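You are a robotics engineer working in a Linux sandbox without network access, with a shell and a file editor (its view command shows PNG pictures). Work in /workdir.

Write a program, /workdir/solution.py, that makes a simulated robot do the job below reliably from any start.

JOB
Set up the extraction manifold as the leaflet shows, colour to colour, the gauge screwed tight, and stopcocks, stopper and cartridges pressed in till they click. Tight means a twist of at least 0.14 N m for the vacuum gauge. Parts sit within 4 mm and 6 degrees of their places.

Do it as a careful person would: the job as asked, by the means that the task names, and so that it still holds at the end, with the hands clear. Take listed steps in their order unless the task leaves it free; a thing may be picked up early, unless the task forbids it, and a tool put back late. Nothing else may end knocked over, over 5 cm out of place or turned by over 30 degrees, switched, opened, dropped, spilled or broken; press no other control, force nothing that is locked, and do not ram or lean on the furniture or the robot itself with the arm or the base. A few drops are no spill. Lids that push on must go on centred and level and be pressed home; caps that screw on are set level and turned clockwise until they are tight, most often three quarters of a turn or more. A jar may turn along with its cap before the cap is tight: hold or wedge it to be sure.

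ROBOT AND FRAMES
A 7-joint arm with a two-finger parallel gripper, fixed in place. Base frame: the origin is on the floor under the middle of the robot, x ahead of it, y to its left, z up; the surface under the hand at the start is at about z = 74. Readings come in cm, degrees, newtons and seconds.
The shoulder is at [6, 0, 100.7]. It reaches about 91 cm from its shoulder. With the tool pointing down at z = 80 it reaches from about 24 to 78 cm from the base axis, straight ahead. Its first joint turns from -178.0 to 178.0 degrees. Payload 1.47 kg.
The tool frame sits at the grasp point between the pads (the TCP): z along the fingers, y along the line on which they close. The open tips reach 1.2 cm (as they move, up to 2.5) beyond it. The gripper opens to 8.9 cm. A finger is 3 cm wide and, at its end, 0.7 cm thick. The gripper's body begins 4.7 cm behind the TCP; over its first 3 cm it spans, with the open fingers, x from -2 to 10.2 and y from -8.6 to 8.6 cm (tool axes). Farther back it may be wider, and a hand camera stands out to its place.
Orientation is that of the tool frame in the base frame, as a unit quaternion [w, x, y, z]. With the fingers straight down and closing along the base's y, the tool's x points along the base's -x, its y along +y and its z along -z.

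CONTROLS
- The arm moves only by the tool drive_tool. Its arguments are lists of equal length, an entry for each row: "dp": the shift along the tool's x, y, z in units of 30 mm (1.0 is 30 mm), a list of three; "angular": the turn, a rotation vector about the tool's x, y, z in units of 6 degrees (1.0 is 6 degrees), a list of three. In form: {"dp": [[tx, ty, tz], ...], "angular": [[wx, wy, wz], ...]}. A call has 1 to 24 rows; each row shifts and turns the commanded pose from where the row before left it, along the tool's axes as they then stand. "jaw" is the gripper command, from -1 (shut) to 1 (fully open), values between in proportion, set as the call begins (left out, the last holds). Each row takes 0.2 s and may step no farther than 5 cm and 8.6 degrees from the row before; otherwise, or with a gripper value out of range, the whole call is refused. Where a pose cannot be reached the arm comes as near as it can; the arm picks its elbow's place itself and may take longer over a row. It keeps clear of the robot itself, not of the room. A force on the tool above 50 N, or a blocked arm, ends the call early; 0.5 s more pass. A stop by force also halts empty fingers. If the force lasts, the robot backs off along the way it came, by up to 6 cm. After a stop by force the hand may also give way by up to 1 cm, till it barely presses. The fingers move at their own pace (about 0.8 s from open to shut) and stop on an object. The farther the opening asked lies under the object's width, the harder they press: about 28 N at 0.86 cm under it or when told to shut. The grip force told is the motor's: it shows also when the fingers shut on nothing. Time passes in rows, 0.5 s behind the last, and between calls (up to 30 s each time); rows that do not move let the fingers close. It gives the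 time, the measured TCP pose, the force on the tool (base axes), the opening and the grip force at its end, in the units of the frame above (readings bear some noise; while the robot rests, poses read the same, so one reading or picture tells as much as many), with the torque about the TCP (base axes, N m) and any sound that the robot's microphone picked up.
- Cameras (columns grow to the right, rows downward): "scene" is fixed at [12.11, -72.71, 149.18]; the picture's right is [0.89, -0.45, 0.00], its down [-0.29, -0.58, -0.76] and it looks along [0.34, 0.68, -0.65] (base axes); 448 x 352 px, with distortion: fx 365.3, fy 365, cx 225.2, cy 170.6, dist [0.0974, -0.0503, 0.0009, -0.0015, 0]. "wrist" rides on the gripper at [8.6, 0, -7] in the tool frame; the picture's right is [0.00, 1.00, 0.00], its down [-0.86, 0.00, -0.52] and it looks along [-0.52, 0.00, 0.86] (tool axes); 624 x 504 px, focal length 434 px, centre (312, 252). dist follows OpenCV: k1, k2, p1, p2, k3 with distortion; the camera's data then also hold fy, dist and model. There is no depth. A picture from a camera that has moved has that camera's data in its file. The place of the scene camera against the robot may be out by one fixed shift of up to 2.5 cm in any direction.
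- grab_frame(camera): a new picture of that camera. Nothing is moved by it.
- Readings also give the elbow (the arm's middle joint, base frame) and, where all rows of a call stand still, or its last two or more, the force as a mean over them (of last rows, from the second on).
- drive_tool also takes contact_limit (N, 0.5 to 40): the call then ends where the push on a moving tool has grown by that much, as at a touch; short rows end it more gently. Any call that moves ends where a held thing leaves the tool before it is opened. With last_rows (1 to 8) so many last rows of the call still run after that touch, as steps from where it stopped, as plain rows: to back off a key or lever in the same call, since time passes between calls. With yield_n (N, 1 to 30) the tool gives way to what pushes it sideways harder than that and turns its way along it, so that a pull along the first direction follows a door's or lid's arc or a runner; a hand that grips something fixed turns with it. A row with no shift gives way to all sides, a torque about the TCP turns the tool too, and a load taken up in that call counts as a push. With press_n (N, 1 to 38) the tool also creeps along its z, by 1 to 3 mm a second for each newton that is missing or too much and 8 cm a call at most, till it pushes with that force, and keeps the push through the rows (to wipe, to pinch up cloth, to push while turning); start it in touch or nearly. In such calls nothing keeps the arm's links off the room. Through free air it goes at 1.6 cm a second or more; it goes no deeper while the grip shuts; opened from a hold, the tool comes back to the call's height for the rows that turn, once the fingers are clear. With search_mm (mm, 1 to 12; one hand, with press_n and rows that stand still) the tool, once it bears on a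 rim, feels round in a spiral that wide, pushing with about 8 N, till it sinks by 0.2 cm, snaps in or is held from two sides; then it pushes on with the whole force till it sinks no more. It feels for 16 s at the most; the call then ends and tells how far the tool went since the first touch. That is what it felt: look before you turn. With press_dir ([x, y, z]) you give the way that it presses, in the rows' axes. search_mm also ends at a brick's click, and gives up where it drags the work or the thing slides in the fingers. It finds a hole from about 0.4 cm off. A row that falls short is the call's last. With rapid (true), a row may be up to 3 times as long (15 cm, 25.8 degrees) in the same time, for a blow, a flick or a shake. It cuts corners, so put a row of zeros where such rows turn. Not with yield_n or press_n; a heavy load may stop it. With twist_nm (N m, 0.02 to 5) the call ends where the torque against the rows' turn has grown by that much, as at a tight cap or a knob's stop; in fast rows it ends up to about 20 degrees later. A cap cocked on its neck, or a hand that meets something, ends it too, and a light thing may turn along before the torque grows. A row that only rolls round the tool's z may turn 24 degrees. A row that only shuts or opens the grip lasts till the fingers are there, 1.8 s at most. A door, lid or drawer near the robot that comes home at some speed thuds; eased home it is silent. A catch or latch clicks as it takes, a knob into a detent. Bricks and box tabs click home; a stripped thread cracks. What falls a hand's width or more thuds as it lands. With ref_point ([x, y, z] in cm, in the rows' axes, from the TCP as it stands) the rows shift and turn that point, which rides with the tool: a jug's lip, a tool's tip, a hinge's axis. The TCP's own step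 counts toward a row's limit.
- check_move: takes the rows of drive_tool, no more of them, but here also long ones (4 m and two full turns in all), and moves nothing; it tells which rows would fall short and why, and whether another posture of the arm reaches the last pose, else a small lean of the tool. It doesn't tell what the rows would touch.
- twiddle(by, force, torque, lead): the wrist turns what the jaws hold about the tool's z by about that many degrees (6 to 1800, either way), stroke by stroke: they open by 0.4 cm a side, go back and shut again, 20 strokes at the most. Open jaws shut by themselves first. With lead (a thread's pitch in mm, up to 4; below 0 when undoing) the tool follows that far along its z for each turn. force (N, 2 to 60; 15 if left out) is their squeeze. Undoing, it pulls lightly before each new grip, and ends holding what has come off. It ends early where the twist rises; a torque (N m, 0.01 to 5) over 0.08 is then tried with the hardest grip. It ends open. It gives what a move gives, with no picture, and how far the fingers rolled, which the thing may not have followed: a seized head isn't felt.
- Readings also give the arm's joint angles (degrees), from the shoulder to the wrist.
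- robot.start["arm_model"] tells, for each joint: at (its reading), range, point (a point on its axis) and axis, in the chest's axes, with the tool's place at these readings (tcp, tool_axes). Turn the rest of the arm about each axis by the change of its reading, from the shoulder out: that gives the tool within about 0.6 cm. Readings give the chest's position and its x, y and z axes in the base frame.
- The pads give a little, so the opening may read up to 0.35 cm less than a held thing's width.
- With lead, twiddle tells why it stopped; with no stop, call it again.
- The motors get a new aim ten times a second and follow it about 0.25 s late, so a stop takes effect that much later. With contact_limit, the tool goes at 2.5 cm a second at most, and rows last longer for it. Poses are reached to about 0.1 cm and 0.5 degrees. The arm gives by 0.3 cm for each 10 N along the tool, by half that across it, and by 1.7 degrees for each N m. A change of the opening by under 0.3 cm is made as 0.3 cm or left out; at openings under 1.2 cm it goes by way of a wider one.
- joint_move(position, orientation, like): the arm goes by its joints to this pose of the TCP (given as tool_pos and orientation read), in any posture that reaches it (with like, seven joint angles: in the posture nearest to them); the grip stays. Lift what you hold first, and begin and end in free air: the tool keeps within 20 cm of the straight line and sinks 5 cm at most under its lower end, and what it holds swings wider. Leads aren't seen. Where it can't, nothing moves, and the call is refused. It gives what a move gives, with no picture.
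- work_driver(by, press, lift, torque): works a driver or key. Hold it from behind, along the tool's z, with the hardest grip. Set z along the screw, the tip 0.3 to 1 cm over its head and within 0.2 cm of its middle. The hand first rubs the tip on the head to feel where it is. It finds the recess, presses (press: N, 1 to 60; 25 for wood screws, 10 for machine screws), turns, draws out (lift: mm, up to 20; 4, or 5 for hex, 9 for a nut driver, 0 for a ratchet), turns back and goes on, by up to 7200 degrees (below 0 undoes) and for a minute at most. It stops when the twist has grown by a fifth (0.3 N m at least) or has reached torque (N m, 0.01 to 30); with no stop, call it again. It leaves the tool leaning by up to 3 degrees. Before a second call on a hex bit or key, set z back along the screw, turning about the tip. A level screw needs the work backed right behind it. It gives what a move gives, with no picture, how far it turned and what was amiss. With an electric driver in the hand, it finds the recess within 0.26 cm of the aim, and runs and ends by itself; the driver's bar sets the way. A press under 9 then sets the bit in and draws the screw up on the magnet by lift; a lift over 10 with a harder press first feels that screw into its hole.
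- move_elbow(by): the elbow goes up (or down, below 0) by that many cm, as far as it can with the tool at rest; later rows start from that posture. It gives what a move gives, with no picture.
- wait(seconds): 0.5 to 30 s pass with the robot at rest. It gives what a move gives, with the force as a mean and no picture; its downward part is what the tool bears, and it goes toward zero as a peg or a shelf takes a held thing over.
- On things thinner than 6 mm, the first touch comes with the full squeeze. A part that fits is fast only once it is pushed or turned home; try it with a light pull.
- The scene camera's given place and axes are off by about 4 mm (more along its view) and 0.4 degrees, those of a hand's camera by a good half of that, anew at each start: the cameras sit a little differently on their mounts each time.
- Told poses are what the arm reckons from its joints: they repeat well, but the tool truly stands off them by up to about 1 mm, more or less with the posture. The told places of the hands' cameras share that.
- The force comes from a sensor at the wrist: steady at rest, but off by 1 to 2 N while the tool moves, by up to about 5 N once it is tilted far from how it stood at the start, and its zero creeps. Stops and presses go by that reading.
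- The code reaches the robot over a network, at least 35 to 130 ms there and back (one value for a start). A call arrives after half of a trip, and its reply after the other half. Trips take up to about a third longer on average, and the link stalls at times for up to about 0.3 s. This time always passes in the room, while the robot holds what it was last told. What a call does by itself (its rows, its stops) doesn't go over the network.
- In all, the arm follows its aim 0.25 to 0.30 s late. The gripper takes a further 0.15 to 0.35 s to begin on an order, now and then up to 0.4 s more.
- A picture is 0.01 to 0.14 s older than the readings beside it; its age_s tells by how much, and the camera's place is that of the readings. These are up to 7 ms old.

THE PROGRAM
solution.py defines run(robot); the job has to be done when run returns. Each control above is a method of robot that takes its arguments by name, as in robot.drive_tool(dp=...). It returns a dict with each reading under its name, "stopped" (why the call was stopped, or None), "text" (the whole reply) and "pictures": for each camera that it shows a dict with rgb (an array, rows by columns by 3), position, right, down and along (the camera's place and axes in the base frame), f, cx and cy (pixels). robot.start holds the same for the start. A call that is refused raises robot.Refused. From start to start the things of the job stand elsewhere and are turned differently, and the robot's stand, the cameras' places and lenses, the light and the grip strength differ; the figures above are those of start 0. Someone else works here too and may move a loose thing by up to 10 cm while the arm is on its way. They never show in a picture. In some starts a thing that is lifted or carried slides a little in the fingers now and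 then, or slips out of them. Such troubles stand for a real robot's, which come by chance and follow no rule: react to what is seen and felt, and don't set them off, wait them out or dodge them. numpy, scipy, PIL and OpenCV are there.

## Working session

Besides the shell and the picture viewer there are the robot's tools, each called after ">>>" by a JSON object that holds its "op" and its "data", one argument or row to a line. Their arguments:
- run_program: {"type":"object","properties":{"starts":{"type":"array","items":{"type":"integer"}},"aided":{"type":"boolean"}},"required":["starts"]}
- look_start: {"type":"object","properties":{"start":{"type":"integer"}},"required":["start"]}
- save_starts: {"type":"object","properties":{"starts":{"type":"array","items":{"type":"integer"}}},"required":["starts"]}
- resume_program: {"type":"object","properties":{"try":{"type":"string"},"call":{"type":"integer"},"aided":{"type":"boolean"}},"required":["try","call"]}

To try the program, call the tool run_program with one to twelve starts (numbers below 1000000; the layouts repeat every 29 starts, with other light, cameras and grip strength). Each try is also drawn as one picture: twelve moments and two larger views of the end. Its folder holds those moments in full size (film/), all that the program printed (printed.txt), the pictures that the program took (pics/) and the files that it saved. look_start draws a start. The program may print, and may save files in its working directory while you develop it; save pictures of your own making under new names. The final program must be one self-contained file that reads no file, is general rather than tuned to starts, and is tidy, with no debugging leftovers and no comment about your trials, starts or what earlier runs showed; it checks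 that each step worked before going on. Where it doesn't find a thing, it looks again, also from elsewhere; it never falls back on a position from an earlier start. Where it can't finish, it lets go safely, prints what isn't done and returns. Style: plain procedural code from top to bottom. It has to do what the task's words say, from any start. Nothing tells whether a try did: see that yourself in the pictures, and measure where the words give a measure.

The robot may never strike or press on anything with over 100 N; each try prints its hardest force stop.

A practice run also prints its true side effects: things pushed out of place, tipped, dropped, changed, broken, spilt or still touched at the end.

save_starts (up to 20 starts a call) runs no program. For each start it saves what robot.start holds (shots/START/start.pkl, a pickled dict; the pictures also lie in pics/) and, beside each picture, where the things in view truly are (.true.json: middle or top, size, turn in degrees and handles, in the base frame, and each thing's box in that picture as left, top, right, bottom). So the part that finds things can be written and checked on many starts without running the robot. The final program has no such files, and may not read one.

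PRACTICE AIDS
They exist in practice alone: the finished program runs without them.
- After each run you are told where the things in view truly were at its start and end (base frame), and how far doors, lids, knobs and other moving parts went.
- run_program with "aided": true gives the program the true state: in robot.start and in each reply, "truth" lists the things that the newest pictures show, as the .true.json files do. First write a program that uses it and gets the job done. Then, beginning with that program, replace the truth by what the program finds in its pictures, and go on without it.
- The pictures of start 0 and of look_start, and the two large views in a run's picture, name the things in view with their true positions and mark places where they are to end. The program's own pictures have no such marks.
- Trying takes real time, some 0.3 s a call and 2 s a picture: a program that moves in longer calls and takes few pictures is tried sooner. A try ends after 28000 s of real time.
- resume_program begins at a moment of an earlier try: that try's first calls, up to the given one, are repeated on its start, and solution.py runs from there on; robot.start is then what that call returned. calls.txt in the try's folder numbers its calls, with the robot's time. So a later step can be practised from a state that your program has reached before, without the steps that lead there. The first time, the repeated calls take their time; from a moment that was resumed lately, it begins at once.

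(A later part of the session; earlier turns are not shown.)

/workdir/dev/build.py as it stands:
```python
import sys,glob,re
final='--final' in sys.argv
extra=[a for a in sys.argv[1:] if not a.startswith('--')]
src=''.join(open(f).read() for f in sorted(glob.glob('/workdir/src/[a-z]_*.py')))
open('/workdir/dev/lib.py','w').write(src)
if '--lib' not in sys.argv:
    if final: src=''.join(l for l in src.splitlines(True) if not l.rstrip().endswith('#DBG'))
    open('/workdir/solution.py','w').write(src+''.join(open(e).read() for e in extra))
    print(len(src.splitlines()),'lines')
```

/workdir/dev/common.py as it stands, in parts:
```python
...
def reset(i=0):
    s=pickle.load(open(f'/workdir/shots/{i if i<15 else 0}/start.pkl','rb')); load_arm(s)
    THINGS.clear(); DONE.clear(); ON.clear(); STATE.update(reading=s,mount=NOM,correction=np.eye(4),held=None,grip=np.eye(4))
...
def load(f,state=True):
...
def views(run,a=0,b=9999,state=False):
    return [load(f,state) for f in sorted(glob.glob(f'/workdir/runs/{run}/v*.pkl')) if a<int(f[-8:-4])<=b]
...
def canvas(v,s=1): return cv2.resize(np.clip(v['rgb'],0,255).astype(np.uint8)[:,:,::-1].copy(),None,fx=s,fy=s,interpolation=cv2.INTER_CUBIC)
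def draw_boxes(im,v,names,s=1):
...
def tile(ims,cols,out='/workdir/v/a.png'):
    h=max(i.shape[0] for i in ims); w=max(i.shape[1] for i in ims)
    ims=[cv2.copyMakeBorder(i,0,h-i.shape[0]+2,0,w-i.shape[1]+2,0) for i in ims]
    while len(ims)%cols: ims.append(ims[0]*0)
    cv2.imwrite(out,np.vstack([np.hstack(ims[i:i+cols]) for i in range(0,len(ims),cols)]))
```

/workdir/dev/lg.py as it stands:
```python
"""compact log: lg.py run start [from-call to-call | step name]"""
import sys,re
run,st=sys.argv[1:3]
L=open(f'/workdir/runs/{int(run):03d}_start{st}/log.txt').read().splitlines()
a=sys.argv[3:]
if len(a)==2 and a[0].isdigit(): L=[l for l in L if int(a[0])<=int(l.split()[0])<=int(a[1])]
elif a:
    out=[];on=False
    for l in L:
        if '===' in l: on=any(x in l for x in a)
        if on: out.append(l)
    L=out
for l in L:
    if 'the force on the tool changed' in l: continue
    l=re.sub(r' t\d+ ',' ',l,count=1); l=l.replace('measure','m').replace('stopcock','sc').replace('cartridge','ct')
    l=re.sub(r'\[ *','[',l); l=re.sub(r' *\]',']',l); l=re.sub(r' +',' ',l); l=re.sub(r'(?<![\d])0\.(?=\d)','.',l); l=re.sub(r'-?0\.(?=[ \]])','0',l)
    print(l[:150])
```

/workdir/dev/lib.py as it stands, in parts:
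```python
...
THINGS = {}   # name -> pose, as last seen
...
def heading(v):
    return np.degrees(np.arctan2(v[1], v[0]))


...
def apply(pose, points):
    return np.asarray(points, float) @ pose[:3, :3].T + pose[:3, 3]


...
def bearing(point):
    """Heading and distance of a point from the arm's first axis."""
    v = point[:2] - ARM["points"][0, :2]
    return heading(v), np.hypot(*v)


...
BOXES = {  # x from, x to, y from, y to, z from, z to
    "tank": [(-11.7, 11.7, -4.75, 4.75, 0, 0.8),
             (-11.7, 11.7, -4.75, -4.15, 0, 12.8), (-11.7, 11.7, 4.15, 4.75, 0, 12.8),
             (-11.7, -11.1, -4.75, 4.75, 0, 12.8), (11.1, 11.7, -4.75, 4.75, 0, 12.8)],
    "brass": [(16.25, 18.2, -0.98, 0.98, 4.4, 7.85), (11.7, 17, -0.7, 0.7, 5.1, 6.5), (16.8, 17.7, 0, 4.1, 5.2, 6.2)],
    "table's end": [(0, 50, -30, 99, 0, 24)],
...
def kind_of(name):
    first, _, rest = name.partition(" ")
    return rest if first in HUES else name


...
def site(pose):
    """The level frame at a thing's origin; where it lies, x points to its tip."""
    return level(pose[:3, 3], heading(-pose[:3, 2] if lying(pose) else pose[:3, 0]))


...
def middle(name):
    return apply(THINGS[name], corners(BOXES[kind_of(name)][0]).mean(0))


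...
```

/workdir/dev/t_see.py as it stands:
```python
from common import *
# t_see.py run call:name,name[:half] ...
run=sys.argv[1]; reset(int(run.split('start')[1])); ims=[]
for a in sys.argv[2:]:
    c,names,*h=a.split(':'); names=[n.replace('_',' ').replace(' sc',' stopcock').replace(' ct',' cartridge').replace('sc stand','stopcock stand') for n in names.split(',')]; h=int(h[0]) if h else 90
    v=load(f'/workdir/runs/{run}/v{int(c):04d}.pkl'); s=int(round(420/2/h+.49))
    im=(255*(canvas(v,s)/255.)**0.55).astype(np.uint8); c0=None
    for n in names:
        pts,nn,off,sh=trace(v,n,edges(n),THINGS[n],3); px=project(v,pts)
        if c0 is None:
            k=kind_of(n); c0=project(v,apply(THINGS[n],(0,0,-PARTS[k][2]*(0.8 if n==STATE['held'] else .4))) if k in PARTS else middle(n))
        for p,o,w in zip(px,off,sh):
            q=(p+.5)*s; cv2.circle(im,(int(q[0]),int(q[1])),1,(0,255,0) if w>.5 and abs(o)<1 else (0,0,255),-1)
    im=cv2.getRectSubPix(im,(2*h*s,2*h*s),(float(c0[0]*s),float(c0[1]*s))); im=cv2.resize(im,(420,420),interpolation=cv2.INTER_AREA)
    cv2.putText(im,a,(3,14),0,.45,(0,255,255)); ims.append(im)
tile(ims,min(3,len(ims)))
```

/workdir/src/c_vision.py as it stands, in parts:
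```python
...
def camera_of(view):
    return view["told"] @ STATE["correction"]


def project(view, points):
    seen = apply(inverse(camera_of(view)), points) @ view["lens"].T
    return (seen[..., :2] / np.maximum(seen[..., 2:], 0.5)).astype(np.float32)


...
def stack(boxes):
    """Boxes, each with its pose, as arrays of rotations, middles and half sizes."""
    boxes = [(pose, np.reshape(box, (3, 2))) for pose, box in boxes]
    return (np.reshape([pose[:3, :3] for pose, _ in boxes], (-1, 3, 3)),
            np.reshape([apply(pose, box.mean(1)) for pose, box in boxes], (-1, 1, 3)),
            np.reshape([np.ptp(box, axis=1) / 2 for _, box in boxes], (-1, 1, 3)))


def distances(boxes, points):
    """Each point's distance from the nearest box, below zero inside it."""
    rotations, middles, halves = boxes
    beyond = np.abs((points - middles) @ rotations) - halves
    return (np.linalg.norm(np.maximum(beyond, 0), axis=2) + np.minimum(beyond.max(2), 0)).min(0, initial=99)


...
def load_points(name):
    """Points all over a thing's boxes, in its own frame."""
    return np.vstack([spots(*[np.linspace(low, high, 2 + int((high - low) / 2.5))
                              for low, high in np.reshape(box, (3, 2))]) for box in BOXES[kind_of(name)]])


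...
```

View /workdir/v/a.png

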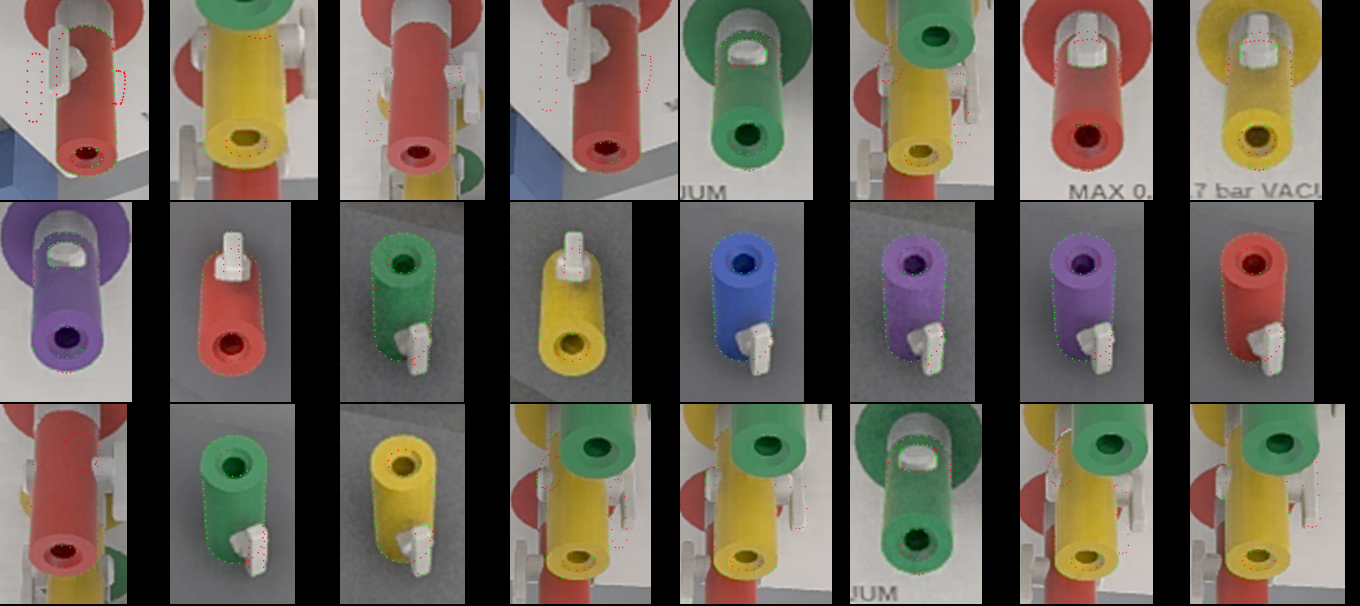

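```bash
cd /workdir; grep -n "red cartridge" runs/015_start9/log.txt | cut -c1-140 | head; python dev/lg.py 15 9 "red stopcock" | grep -v -E "hop|press" | head -20; cd dev; python t_see.py 015_start0 593:red_sc:100 597:red_sc:200 611:red_sc:120; grep -c . ../runs/015_start0/calls.txt; awk '$1>=861 && $1<=958 {printf "%s:%s:%s ", $1,$2,substr($4,1,1)}' ../runs/015_start0/calls.txt
```

```text
190:497 t864 measure red cartridge 0.92 d[-0.58 -0.4  -0.01] r[ 19.9   0.4 -26.4] at [ 51.46 -21.1   75.04]
212:545 t932 measure red cartridge 0.92 d[ 0.33 -0.34 -0.01] r[-0.9 -0.7 -0.9] at [ 51.66 -17.11  75.04]
597 === red sc
602 m red sc .85 d[.2 .17 -.05] r[-175.8 -6.2 -8.4] at [28.47 4.47 74.55]
602 m red sc .76 d[.22 .2 0] r[-178.7 -5.2 -.7] at [28.46 4.47 74.6]
602 plan red sc -> None cost 13.5 hold 1.1 w2.0 pitch -20 head -0 seat [55.1 29. 74.5] -0
607 m red sc .65 d[.23 -.02 -.01] r[8.3 .3 .4] at [28.25 4.53 74.53]
611 gap 1.85 for 2.05
626 m red sc .76 d[-.22 -.25 -.03] r[178.1 -4.4 1.8] at [55.64 29.29 74.57]
626 m red sc .79 d[-.61 -.23 -.11] r[-6.8 .5 -.1] at [55.65 29.29 74.43]
626 plan red sc -> sc stand cost 6.4 hold 1.8 w1.2 pitch 54 head 0 seat [-8. 0 4.7] -30
631 m red sc .74 d[-.06 .07 -.06] r[27.1 .1 2.7] at [55.71 29.23 74.37]
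633 touch .07
637 gap 1.19 for 1.2
639 refused it found no way there; nothing moved
649 m red sc .32 d[.02 -.04 -.52] r[-.5 -.4 14.5] at [45.98 -20.44 80.38]
649 m sc stand .99 d[.03 .01 .01] r[0 0 0] at [46.02 -28.47 73.98]
704 m red sc .59 d[.12 -.34 -.1] r[.1 -.1 3.6] at [45.95 -20.79 78.92]
709 m red sc .75 d[-.3 .21 -.05] r[-.1 -.2 -4.9] at [45.65 -20.58 78.87]
709 plan red sc -> lid cost 1.4 hold 1.3 w1.2 pitch 0 head 180 seat [-8.5 0 8.1] -90
713 m red sc .75 d[.15 .14 -.06] r[-.3 0 -.5] at [45.8 -20.44 78.81]
716 gap 1.23 for 1.2
2138
861:1477.4:g 862:1478.5:j 863:1481.6:j 864:1483.5:d 865:1484.6:w 866:1484.7:g 867:1491.6:d 868:1493.3:j 869:1494.4:w 870:1494.5:g 871:1497.4:d 872:1498.2:d 873:1499.1:d 874:1499.9:d 875:1501.3:d 876:1502.4:d 877:1504.3:d 878:1505.3:j 879:1507.5:j 880:1508.5:d 881:1512.8:d 882:1514.1:d 883:1516.7:d 884:1518.2:j 885:1519.9:d 886:1521.0:w 887:1521.1:g 888:1525.1:d 889:1527.5:j 890:1528.6:w 891:1528.7:g 892:1531.5:d 893:1534.8:d 894:1535.6:d 895:1536.5:d 896:1537.3:d 897:1538.7:d 898:1539.8:d 899:1541.8:d 900:1544.5:j 901:1550.0:d 902:1555.5:d 903:1558.6:d 904:1560.2:j 905:1561.3:w 906:1561.3:g 907:1563.8:d 908:1564.9:w 909:1565.0:g 910:1566.4:d 911:1567.2:d 912:1570.2:d 913:1571.6:d 914:1572.5:d 915:1573.3:d 916:1576.2:d 917:1577.6:d 918:1578.5:d 919:1579.6:d 920:1582.8:d 921:1584.3:d 922:1585.1:d 923:1586.1:d 924:1591.7:d 925:1592.9:d 926:1595.5:d 927:1596.6:w 928:1596.7:g 929:1600.6:j 930:1602.2:d 931:1603.3:w 932:1603.4:g 933:1605.8:d 934:1608.4:j 935:1609.5:w 936:1609.6:g 937:1612.4:d 938:1613.4:d 939:1614.7:d 940:1615.9:d 941:1617.8:d 942:1619.2:j 943:1621.9:j 944:1622.8:j 945:1624.0:w 946:1624.0:g 947:1627.0:d 948:1628.0:w 949:1628.1:g 950:1629.6:d 951:1634.3:d 952:1636.1:d 953:1638.0:d 954:1639.4:d 955:1640.7:d 956:1643.3:d 957:1644.4:w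 958:1644.5:g 
```

```bash
cd /workdir/dev; cat t_plan.py; cat > t_cr.py <<'E'
from common import *
ims=[]
for i,n in ((1,'yellow stopcock'),(7,'yellow stopcock'),(12,'green stopcock'),(4,'yellow cartridge')):
    reset(i); THINGS.update(pickle.load(open(f'/tmp/things{i}.pkl','rb'))); vs=views(f'013_start{i}',0)
    def d(v):
        u=project(v,middle(n)); c=camera_of(v)[:3,3]-middle(n)
        return np.linalg.norm(c)+2*np.hypot(*c[:2]) if 40<u[0]<584 and 40<u[1]<400 else 1e9
    v=min(vs,key=d); u=project(v,middle(n)); im=canvas(v,3); draw_boxes(im,v,[n,'tank','stopcock stand'] ,3)
    ims.append(cv2.resize(cv2.getRectSubPix(im,(600,600),(float(u[0]*3),float(u[1]*3))),(320,320),interpolation=cv2.INTER_AREA))
    near=sorted((round(float(distances(stack([(THINGS[m],b) for b in BOXES[kind_of(m)]]),apply(THINGS[n],load_points(n))).min()),1),m) for m in THINGS if m!=n)[:3]
    print(i,n,np.round(bearing(middle(n)),0),round(heading(site(THINGS[n])[:3,0])),near)
tile(ims,4)
E
python t_cr.py
```

```text
from common import *
# dry run of the planner on surveyed layouts
def stock(i):
    reset(i); THINGS.update(pickle.load(open(f'/tmp/things{i}.pkl','rb')))
    THINGS['brass']=THINGS['tank']; ON['brass']='tank'
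    sv=lib.survey; lib.survey=lambda o:[]; take_stock(); lib.survey=sv
    for c,x in zip(('green','red','purple','blue','yellow'),HOLES['tube stand'][0]): THINGS[f'{c} tube']=THINGS['tube stand']@shift((x,0,10.5)); ON[f'{c} tube']='tube stand'
if __name__=='__main__':
  for i in map(int,sys.argv[1:]):
    stock(i); out=[]; t0=time.time()
    for n in STEPS:
        o=[]
        for k in range(4):
            t=time.time()
            try: hold,base,seat=plan(n)
            except RuntimeError as e: o.append('FAIL'); base=home_of(n); seat=seats(n,base)[0]
            else: o.append(f"{'T' if base is None else 'H' if base==home_of(n) else 'S'}{STATE['log'][-1].split('cost ')[1].split()[0]}"+(f'({time.time()-t:.0f}s)' if time.time()-t>4 else ''))
            ON.pop(n,None); THINGS[n]=seat if base is None else THINGS[base]@seat
            if base: ON[n]=base
            if base==home_of(n): DONE.add(n); break
        out.append(''.join(w[0] for w in n.split())+':'+','.join(o))
    print(i,f'{time.time()-t0:.0f}s',len(STATE['spots']),' '.join(out),flush=True)
1 yellow stopcock [-7. 33.] 91 [(1.9, 'tank'), (8.2, 'brass'), (9.3, 'purple stopcock')]
7 yellow stopcock [-24.  50.] -59 [(0.4, 'stopcock stand'), (0.8, 'cartridge stand'), (11.1, 'gauge stand')]
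12 green stopcock [56. 62.] 48 [(1.7, 'tank'), (8.4, 'gauge'), (12.6, 'leaflet')]
4 yellow cartridge [-13.  47.] -169 [(-0.1, 'stopcock stand'), (2.5, 'cartridge stand'), (4.6, 'purple cartridge')]
```

View /workdir/v/a.png

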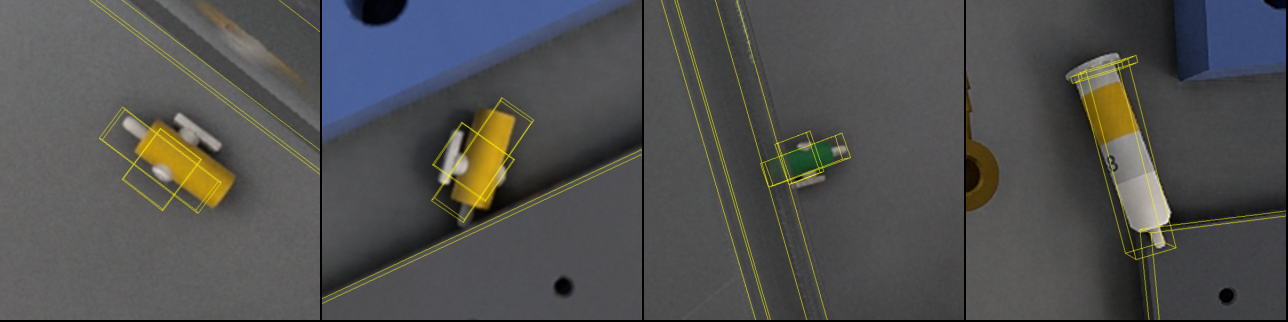

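```bash
cd /workdir; wc -l src/*; cat src/a_base.py src/b_things.py
```

```text
  171 src/a_base.py
  254 src/b_things.py
  438 src/c_vision.py
  149 src/d_motion.py
  191 src/e_looking.py
  147 src/f_planning.py
  173 src/g_handling.py
   60 src/h_steps.py
 1583 total
"""Set up the extraction manifold: gauge, rack, tubes, lid, stopper, stopcocks, cartridges.

Lengths are in cm, angles in degrees, poses are 4x4 matrices in the base frame.
"""
import itertools
import pickle, time  #DBG

import cv2
import numpy as np
from scipy.ndimage import gaussian_filter1d, map_coordinates

TABLE = 74.0
MAST = np.array([-12.0, 16.0])    # the post on the robot's own stand
X, Y, Z = np.eye(3)

STATE = {}    # the robot, its last reading, what it holds, the camera's corrections
ARM = {}      # the arm's kinematic model
THINGS = {}   # name -> pose, as last seen
ON = {}       # name -> the thing that it stands in or on, unless that is the table
DONE = set()  # names of the parts that are in their final places


# ---------------------------------------------------------------- geometry

def unit(v):
    return v / np.maximum(np.linalg.norm(v, axis=-1, keepdims=True), 1e-9)


def way(angle):
    """Level unit vector that points along this heading."""
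    return np.array([np.cos(np.radians(angle)), np.sin(np.radians(angle)), 0.0])


def heading(v):
    return np.degrees(np.arctan2(v[1], v[0]))


def wrap(angle):
    return (angle + 180.0) % 360.0 - 180.0


def frame(rotation=np.eye(3), origin=(0, 0, 0)):
    pose = np.eye(4)
    pose[:3, :3], pose[:3, 3] = rotation, origin
    return pose


def turn(axis, angle):
    return frame(cv2.Rodrigues(np.radians(angle) * np.asarray(axis, float))[0])


def shift(v):
    return frame(origin=v)


def inverse(pose):
    return frame(pose[:3, :3].T, -pose[:3, :3].T @ pose[:3, 3])


def apply(pose, points):
    return np.asarray(points, float) @ pose[:3, :3].T + pose[:3, 3]


def turn_between(a, b):
    """Rotation vector from pose a to pose b, in a's axes and in degrees."""
    return np.degrees(cv2.Rodrigues(a[:3, :3].T @ b[:3, :3])[0].ravel())


def apart(a, b):
    return np.linalg.norm(a[:3, 3] - b[:3, 3])


def level(origin, angle):
    """Upright pose whose x axis points along this heading."""
    return shift(origin) @ turn(Z, angle)


def turned(pose, pivot, angle):
    """The pose turned about the vertical through a point of its own."""
    point = apply(pose, pivot)
    return level(point, angle) @ shift(-point) @ pose


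def hand(angle, pitch=0.0, roll=0.0):
    """Tool orientation: camera side along this heading; pitch leans the fingers that way."""
    return turn(Z, angle) @ turn(X, 180 + roll) @ turn(Y, pitch)


def bearing(point):
    """Heading and distance of a point from the arm's first axis."""
    v = point[:2] - ARM["points"][0, :2]
    return heading(v), np.hypot(*v)


# ---------------------------------------------------------------- kinematics

def load_arm(start):
    model = start["arm_model"]
    chest = frame(np.array(start["chest axes"]).T, start["chest position"])
    axes = unit(np.array(model["axis"]) @ chest[:3, :3].T)
    cross = np.array([np.cross(np.eye(3), axis) for axis in axes])
    ARM.update(zero=np.radians(model["at"]), limits=np.radians(model["range"]),
               points=apply(chest, model["point"]), axes=axes, cross=cross, cross2=cross @ cross,
               tool=chest @ frame(np.array(model["tool_axes"]).T, model["tcp"]))


def forward(joints):
    """Tool pose, and a point on and the direction of each joint's axis."""
    change = (joints - ARM["zero"])[:, None, None]
    turns = np.eye(3) + np.sin(change) * ARM["cross"] + (1 - np.cos(change)) * ARM["cross2"]
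    rotation, offset = np.eye(3), np.zeros(3)
    points, axes = np.empty((7, 3)), np.empty((7, 3))
    for i in range(7):
        points[i] = rotation @ ARM["points"][i] + offset
        axes[i] = rotation @ ARM["axes"][i]
        rotation = rotation @ turns[i]
        offset = points[i] - rotation @ ARM["points"][i]
    return frame(rotation, offset) @ ARM["tool"], points, axes


def solve(pose, joints):
    """Joint angles near these that reach the pose with the elbow up, or None."""
    margin = np.radians([8, 8, 8, 5, 12, 8, 18])
    low, high = ARM["limits"][:, 0] + margin, ARM["limits"][:, 1] - margin
    low[3], high[0] = np.radians([24, 100])
    for i in range(36):
        tool, points, axes = forward(joints)
        error = np.r_[(pose[:3, 3] - tool[:3, 3]) / 30,
                      cv2.Rodrigues(pose[:3, :3] @ tool[:3, :3].T)[0].ravel()]
        jacobian = np.vstack([np.cross(axes, tool[:3, 3] - points).T / 30, axes.T])
        back = jacobian.T @ np.linalg.inv(jacobian @ jacobian.T + 1e-4 * np.eye(6))
        pull = np.zeros(7)
        pull[2] = -0.7 * joints[2] * (i < 24)
        step = back @ (error - jacobian @ pull) + pull
        if np.abs(step).max() < 4e-3:
            break
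        joints = np.clip(joints + step * min(1.0, 0.5 / np.abs(step).max()), low, high)
    off_mast = np.linalg.norm(np.linspace(points[3], points[5], 6)[:, :2] - MAST, axis=1)
    clear = off_mast[0] > 15 and off_mast.min() > 12
    return joints if np.linalg.norm(error) < 5e-3 and abs(joints[2]) < 0.5 and clear else None


def posture(pose):
    """The plain elbow-up posture for a pose, or None where it is out of reach."""
    wrist = apply(pose, [0, 0, -25])
    if not 26 < np.linalg.norm(wrist - ARM["points"][1]) < 74 or bearing(wrist)[1] < 21:
        return None
    angle = bearing(wrist)[0]
    roll = wrap(angle - heading(pose[:3, 0] + pose[:3, 2] * pose[2, 0]))
    found = [solve(pose, np.radians([angle, 10, 0, 85, 0, 70, np.clip(roll, -150, 150)]))]
    if pose[:3, 2] @ way(angle) > 0.2:
        found.append(solve(pose, np.radians([angle, 30, 0, 120, 0, -50, np.clip(roll, -90, 90)])))
    found = [joints for joints in found if joints is not None]
    return min(found, key=lambda joints: abs(joints[4]) + 0.6 * abs(joints[6]), default=None)


def tool_pose():
    w, *v = unit(np.array(STATE["reading"]["orientation"], float))
    cross = np.cross(np.eye(3), v)
    return frame(np.eye(3) + 2 * w * cross + 2 * cross @ cross, STATE["reading"]["tool_pos"])


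def joint_angles():
    return np.radians(STATE["reading"]["joint angles"])


def quaternion(pose):
    vector = cv2.Rodrigues(pose[:3, :3].copy())[0].ravel()
    half = np.linalg.norm(vector) / 2
    return [float(np.cos(half))] + (unit(vector) * np.sin(half)).tolist()



# ---------------------------------------------------------------- the things
# Things that stand have their origin on the table, x toward the gauge's end and y to the back.
# Small parts have it in the middle of their top, with z up and x toward a stopcock's handle.

HUES = {"red": 4, "yellow": 42, "green": 135, "blue": 226, "purple": 274}
PLACES = {"red": -8.5, "yellow": -5.5, "green": -2.5, "blue": 2.5, "purple": 5.5, "black": 8.5}
GAUGE_PORT = np.array([17.23, 0.0, 7.85])
HOLES = {"tube stand": (3.4 * np.arange(-2, 3), 4.0, 0.9),          # places along x, height, radius
         "cartridge stand": (3.6 * np.arange(-2, 3), 3.5, 0.875),
         "stopcock stand": (3.2 * np.arange(-2.5, 3), 1.6, 0.28),
         "gauge stand": (np.zeros(1), 1.9, 0.55)}
PARTS = {"stopcock": (0.6, 3.0, 3.8), "stopper": (0.6, 1.9, 2.7),    # radius, body's length, whole length
         "cartridge": (0.78, 6.4, 7.4), "tube": (0.8, 9.0, 10.0), "gauge": (2.05, 2.65, 4.8)}
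LYING = {"stopcock": (0.6, 0), "stopper": (0.6, 0), "cartridge": (1.05, 2.7),    # the top's height, the axis' dip
         "tube": (0.8, 0), "gauge": (2.05, 0)}
SEATS = {  # (part, base): how high the part's origin sits over the base's, and how deep the part goes in
    ("brass", "tank"): (0, 0), ("gauge", "brass"): (11.6, 1.05), ("gauge", "gauge stand"): (5.6, 1.1),
    ("rack", "tank"): (0.8, 12.0), ("lid", "tank"): (10.0, 2.8),
    ("tube", "rack"): (10.5, 5.7), ("tube", "tube stand"): (10.5, 3.5),
    ("stopper", "lid"): (6.9, 0.8), ("cartridge", "stopcock"): (6.6, 0.8),
    ("stopcock", "lid"): (8.0, 0.8), ("stopcock", "stopcock stand"): (4.58, 0.8)}
BOXES = {  # x from, x to, y from, y to, z from, z to
    "tank": [(-11.7, 11.7, -4.75, 4.75, 0, 0.8),
             (-11.7, 11.7, -4.75, -4.15, 0, 12.8), (-11.7, 11.7, 4.15, 4.75, 0, 12.8),
             (-11.7, -11.1, -4.75, 4.75, 0, 12.8), (11.1, 11.7, -4.75, 4.75, 0, 12.8)],
    "brass": [(16.25, 18.2, -0.98, 0.98, 4.4, 7.85), (11.7, 17, -0.7, 0.7, 5.1, 6.5), (16.8, 17.7, 0, 4.1, 5.2, 6.2)],
    "table's end": [(0, 50, -30, 99, 0, 24)],
    "rack": [(-10.8, 10.8, -3.8, 3.8, 0, 6.2), (-0.6, 0.6, -2, 2, 6.2, 11.3)],
    "lid": [(-12.25, 12.25, -5.25, 5.25, 0, 4), (-9.2, 9.2, -0.65, 0.65, 4, 5),
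            (-0.6, 0.6, -2.2, 2.2, 4, 6.6)],
    "leaflet": [(-21, 21, 2.4 * i, 19.3, 0, 6.7 * (i + 1)) for i in range(4)],
    "tube stand": [(-9.3, 9.3, -2.5, 2.5, 0, 4)],
    "cartridge stand": [(-9.9, 9.9, -2.7, 2.7, 0, 3.5)],
    "stopcock stand": [(-10.9, 10.9, -2.9, 2.9, 0, 1.6)],
    "gauge stand": [(-2.85, 2.85, -2.85, 2.85, 0, 1.9)],
    "stopcock": [(-0.6, 0.6, -0.6, 0.6, -3.8, 0), (-0.8, 1.2, -0.35, 0.35, -2.5, -0.9)],
    "stopper": [(-0.6, 0.6, -0.6, 0.6, -2.7, 0)],
    "cartridge": [(-0.8, 0.8, -0.8, 0.8, -7.4, 0), (-1.05, 1.05, -1.05, 1.05, -0.25, 0)],
    "tube": [(-0.8, 0.8, -0.8, 0.8, -10, 0)],
    "gauge": [(-2.05, 2.05, -2.05, 2.05, -2.65, 0), (-0.7, 0.7, -0.7, 0.7, -4.8, -2.65)]}
MOVED = 13.0    # how far from its last place a loose thing is looked for
LIGHT = np.ones(3) / 3
ACROSS = np.array([[0, 0, -1.0], [1, 0, 0], [0, -1, 0]])    # a lying part's axes, its tip along x


def kind_of(name):
    first, _, rest = name.partition(" ")
    return rest if first in HUES else name


def colour_of(name):
    first = name.split()[0]
    return first if first in HUES else "black"


def tint(colour):
    """Weights on red, green and blue that answer to this colour and not to grey."""
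    if colour == "black":
        return -LIGHT
    rgb = cv2.cvtColor(np.float32([[[HUES[colour], 1, 1]]]), cv2.COLOR_HSV2RGB)[0, 0]
    return unit(rgb - rgb.mean())


def spots(xs, ys, zs):
    return np.array(list(itertools.product(np.atleast_1d(xs), np.atleast_1d(ys), np.atleast_1d(zs))), float)


def corners(box):
    return spots(box[:2], box[2:4], box[4:])


def circle(x, z, radius, count=8):
    return np.array([way(angle) * radius + (x, 0, z) for angle in np.arange(count) * 360 / count])


def lying(pose):
    return abs(pose[2, 2]) < 0.7


def site(pose):
    """The level frame at a thing's origin; where it lies, x points to its tip."""
    return level(pose[:3, 3], heading(-pose[:3, 2] if lying(pose) else pose[:3, 0]))


def floors():
    """The heights of the table and of the flat tops on which a loose part may lie."""
    return [TABLE] + [THINGS[name][2, 3] + BOXES[name][0][5] for name in ("lid", "rack", *HOLES) if name in THINGS]


def laid(kind):
    """A lying part's pose over its floor, the tip along x."""
    return shift(Z * LYING[kind][0]) @ turn(Y, LYING[kind][1]) @ frame(ACROSS)


def at_rest(name, pose):
    """The nearest pose in which a thing can truly rest: level, and at the height of what bears it."""
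    kind, own, heights = kind_of(name), np.eye(4), [TABLE]
    if name in ON:
        heights = [THINGS[ON[name]][2, 3] + SEATS[kind, kind_of(ON[name])][0]]
    elif kind in PARTS and lying(pose):
        own, heights = laid(kind) @ turn(Z, heading((inverse(site(pose) @ laid(kind)) @ pose)[:3, 0])), floors()
    elif kind in PARTS:
        own, heights = shift(Z * PARTS[kind][2]), floors()
    floor = min(heights, key=lambda height: abs(height + own[2, 3] - pose[2, 3]))
    return shift(Z * (floor - pose[2, 3])) @ site(pose) @ own


def middle(name):
    return apply(THINGS[name], corners(BOXES[kind_of(name)][0]).mean(0))


def riders_of(name):
    return [one for rider, base in ON.items() if base == name for one in [rider] + riders_of(rider)]


def bases_of(name):
    return [ON[name]] + bases_of(ON[name]) if name in ON else []


def move_to(name, pose):
    """Note a thing's new pose; what stands on it goes along."""
    for rider in [rider for rider, base in ON.items() if base == name]:
        move_to(rider, pose @ inverse(THINGS[name]) @ THINGS[rider])
    THINGS[name] = pose


def beside(xs, inner, outer, z):
    """Pairs of points on both sides of a strip along x: those on it, and those off it."""
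    return spots(xs, [-inner, inner], z), spots(xs, [-outer, outer], z)


def templates(name):
    """The ways a thing may look on the table, as (seed, tests, own pose in the template's frame).

    A seed is (layer, smallest and largest area of a blob in it, where that blob may be, leeway).
    A test is (colour, points on it), (colour, points on it, False) for points off it,
    or ("light", lighter points, darker points, ratio).
    """
    kind, colour = kind_of(name), colour_of(name)
    if kind == "stopcock":
        return [((colour, 1.5, 6.5, (0, 0, 0.6), 0.4),
                 [(colour, np.r_[spots([-1.25, -0.9], [-0.3, 0, 0.3], 0.7), spots([0, 1.25], [-0.35, 0.35], 0.7)]),
                  (colour, np.r_[spots([-2.1, 2.1], [-0.4, 0.4], 0.6), spots([-1, 0, 1], [-1.1, 1.1], 0.6)], False),
                  ("light", spots([2.0, 2.0, 2.0], 0, 0.6), spots(2.0, [-0.7, 0.7, 0.9], 0.6), 1.25),
                  ("light", spots([1.9, 2.1], 0, 0.6), spots([-2.0, -2.3], 0, 0.6), 1.2),
                  ("plain", np.r_[spots([-2.3, 2.9], [-0.5, 0.5], 0.6), spots([-1.4, 1.9], [-1.1, 1.1], 0.6)])],
                 shift(-1.5 * X) @ laid(kind))]
    if kind == "cartridge":
        return [((colour, 1.5, 6.5, (0, 0, 1.0), 0.4),
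                 [(colour, spots([-0.65, 0, 0.65], [-0.4, 0, 0.4], 1.2)),
                  (colour, np.r_[spots([-1.7, 1.7, 3.5], 0, 1.2), spots(0, [-1.4, 1.4], 0.9)], False),
                  ("light", *beside([3.0, 3.8], 0.35, 1.4, 0.9), 1.35),
                  ("light", *beside([-1.7], 0.3, 1.7, 1.1), 1.15),
                  ("light", spots(3.7, [-0.3, 0.3], 0.9), spots(-3.3, [-0.3, 0.3], 0.9), 1.35)],
                 shift(-2.0 * X) @ laid(kind))]
    if kind == "stopper":
        return [(("dark", 1.4, 5.0, (0.1, 0, 0.6), 0.4),
                 [("light", *beside([-0.6, 0, 0.6], 0.3, 1.2, 0.6)[::-1], 1.8),
                  ("light", spots([-1.6, 1.5, 1.5], 0, 0.6) + spots(0, [0, -0.7, 0.7], 0),
                   spots([-0.6, 0.6, 0.6], 0, 0.6), 1.8),
                  ("light", spots(1.45, [-0.65, 0.65], 0.6), spots(1.45, [0, 0], 0.6), 1.4),
                  ("plain", circle(0.2, 0.6, 2.0, 16))],
                 shift(-0.95 * X) @ laid(kind))]
    if kind == "gauge":
        return [(("white", 6.0, 14.0, (0, 0, 4.8), 0.4),
                 [("light", circle(0, 4.8, 1.25, 16), circle(0, 4.8, 2.02, 16), 1.7),
                  ("light", circle(0, 4.8, 1.25, 16), circle(0, 4.8, 2.8, 16), 1.25)],
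                 shift((0, 0, 4.8))),
                (("yellow", 1.2, 5.0, (3.5, 0, 2.05), 0.6),
                 [("yellow", np.r_[spots(3.2, [-0.55, 0, 0.55], 2.3), spots([4.0, 4.5], 0, 2.1)]),
                  ("yellow", np.r_[spots([1.2, 5.7], 0, 2.05), spots(4.6, [-1.1, 1.1], 2.05)], False),
                  ("light", *beside([1.0, 1.6, 2.2], 1.6, 3.2, 2.05)[::-1], 1.3),
                  ("light", spots(0.3, [-0.6, 0, 0.6], 4.0), spots(1.4, [-0.6, 0, 0.6], 4.0), 1.3)],
                 laid(kind))]
    if kind == "tank":
        return [(("yellow", 4.0, 25.0, (16.0, 0.5, 6.0), 1.2),
                 [("yellow", spots([13, 14, 15, 16], 0, 5.8)),
                  ("yellow", spots(17.23, [1.6, 2.4, 3.2], 5.7)),
                  ("yellow", np.r_[spots([14, 15], [-1.1, 1.1], 5.8), spots([16.2, 18.3], 3.2, 5.7)], False),
                  ("yellow", circle(17.23, 7.85, 0.72)),
                  ("light", circle(17.23, 7.85, 0.72), circle(17.23, 7.85, 0.2), 1.3)],
                 np.eye(4))]
    if kind in ("rack", "lid"):
        _, length, _, width, _, z = BOXES[kind][0]
        last, plate = circle(8.5, z, 1.15), circle(8.5, z, 1.7)
        return [(("red", 1.5, 7.0, (-8.5, 0, z), 0.5),
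                 [(ring, circle(PLACES[ring], z, 1.12, 12)) for ring in ("purple", "yellow", "red")]
                 + [("light", *beside(np.linspace(-9, 9, 5), width - 1.2, width + 2.5, z), 1.2),
                    ("light", plate, last, 2.0) if kind == "lid" else ("light", last, plate * 1.0, 0.6)],
                 np.eye(4))]
    places, z, radius = HOLES[kind]
    _, length, _, width, _, _ = BOXES[kind][0]
    holes = spots(places, [0, 0], z)
    sunk = ("light", spots(places, [-radius - 0.6, radius + 0.6], z), holes, 1.5)
    top = spots(np.linspace(0.6 - length, length - 0.6, 7), [0.6 - width, width - 0.6], z)
    around = spots(np.linspace(-length, length, 7), [-width - 0.7, width + 0.7], z)
    ends = spots([-length - 0.8, length + 0.8], [-1.5, 0, 1.5], z)
    if kind == "cartridge stand":
        return [(("dark", 1.0, 4.0, (0, 0, z), 0.3),
                 [sunk, ("light", spots([-7.2, 7.2], 1.6, z), spots([-7.2, 7.2], 0, z), 1.5), ("blue", top)],
                 np.eye(4))]
    if kind == "stopcock stand":
        return [(("dark", 0.08, 0.7, (1.6, 0, z), 0.15),
                 [sunk, ("light", spots([-8, 8], 0.9, z), spots([-8, 8], 0, z), 1.5),
                  ("light", spots(places + 1.0, 0, z), spots(places, 0, z), 1.5), ("blue", top, False)],
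                 np.eye(4))]
    if kind == "gauge stand":
        inside = np.r_[spots([-2.2, 2.2], [-2, 0, 2], z), spots([-2, 0, 2], [-2.2, 2.2], z)]
        outside = np.r_[spots([-4.3, 4.3], [-2, 0, 2], z), spots([-2, 0, 2], [-4.3, 4.3], z)]
        return [(("dark", 0.5, 1.6, (0, 0, z), 0.2),
                 [("light", circle(0, z, 1.0), circle(0, z, 0.3), 1.6), ("light", outside, inside, 1.15),
                  ("blue", inside, False)], np.eye(4))]
    return [(("blue", 50.0, 260.0, (0, 0, z - 0.7), 2.0),
             [("blue", top), ("blue", np.r_[around, ends], False)], np.eye(4))]


def edges(name):
    """A thing's visible edges, as (form, place, sizes, weights that read higher on the inner side)."""
    kind, paint, here = kind_of(name), tint(colour_of(name)), np.eye(4)
    if kind == "stopcock":
        return [("rod", here, (-3.02, 0, 0.61), paint), ("pin", here, (-3.8, -3.1, 0.2), LIGHT),
                ("ring", here, (0.3,), -paint),
                ("rod", shift((0, 0, -1.95)) @ turn(Y, -90), (0.55, 0.78, 0.34), LIGHT - paint / 2),
                ("rod", shift((1.08, 0, 0)), (-2.52, -0.91, 0.15), LIGHT - paint / 2)]
    if kind == "stopper":
        return [("rod", here, (-1.89, 0, 0.6), paint), ("pin", here, (-2.7, -2.0, 0.19), paint)]
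    if kind == "cartridge":
        return [("sleeve", here, (-2.98, -1.01, 0.79), paint), ("sides", here, (-6.1, -3.3, 0.785), LIGHT),
                ("pin", here, (-7.4, -6.7, 0.2), LIGHT)]
    if kind == "tube":
        return [("sleeve", here, (-3.18, -0.92, 0.82), paint)]
    if kind == "gauge":
        return [("ring", here, (1.89,), LIGHT), ("sleeve", here, (-2.6, -0.66, 2.12), -LIGHT),
                ("rod", here, (-4.8, -3.8, 0.45), tint("yellow")), ("sides", here, (-3.6, -2.8, 0.82), tint("yellow"))]
    if kind == "brass":
        return [("ring", shift(GAUGE_PORT), (0.5,), -LIGHT),
                ("sides", shift(GAUGE_PORT), (-3.1, -0.1, 0.98), tint("yellow")),
                ("sides", shift((0, 0, 5.8)) @ turn(Y, 90), (12.8, 15.8, 0.57), tint("yellow")),
                ("sides", shift((GAUGE_PORT[0], 0, 5.7)) @ turn(X, -90), (1.3, 3.8, 0.38), tint("yellow"))]
    if kind == "tank":
        return edges("brass") + [("plate", shift((0, 0, 12.77)), (11.69, 4.72), -LIGHT)]
    _, length, _, width, _, z = BOXES[kind][0]
    if kind == "rack":
        return [("ring", shift((PLACES[ring], 0, z)), (radius,), sign * tint(ring))
                for ring in HUES for radius, sign in ((1.39, 1), (0.875, -1))]
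    if kind == "lid":
        return ([("ring", shift((x, 0, z)), (1.32,), tint(ring)) for ring, x in PLACES.items()]
                + [("ring", shift((x, 0, 5.0)), (0.21,), -LIGHT) for x in PLACES.values()])
    if kind == "tube stand":
        return [("plate", shift((0, 0, z)), (length, width), tint("blue"))]
    places, _, radius = HOLES[kind]
    return [("ring", shift((x, 0, z - 0.07)), (radius,), -LIGHT) for x in places]
```

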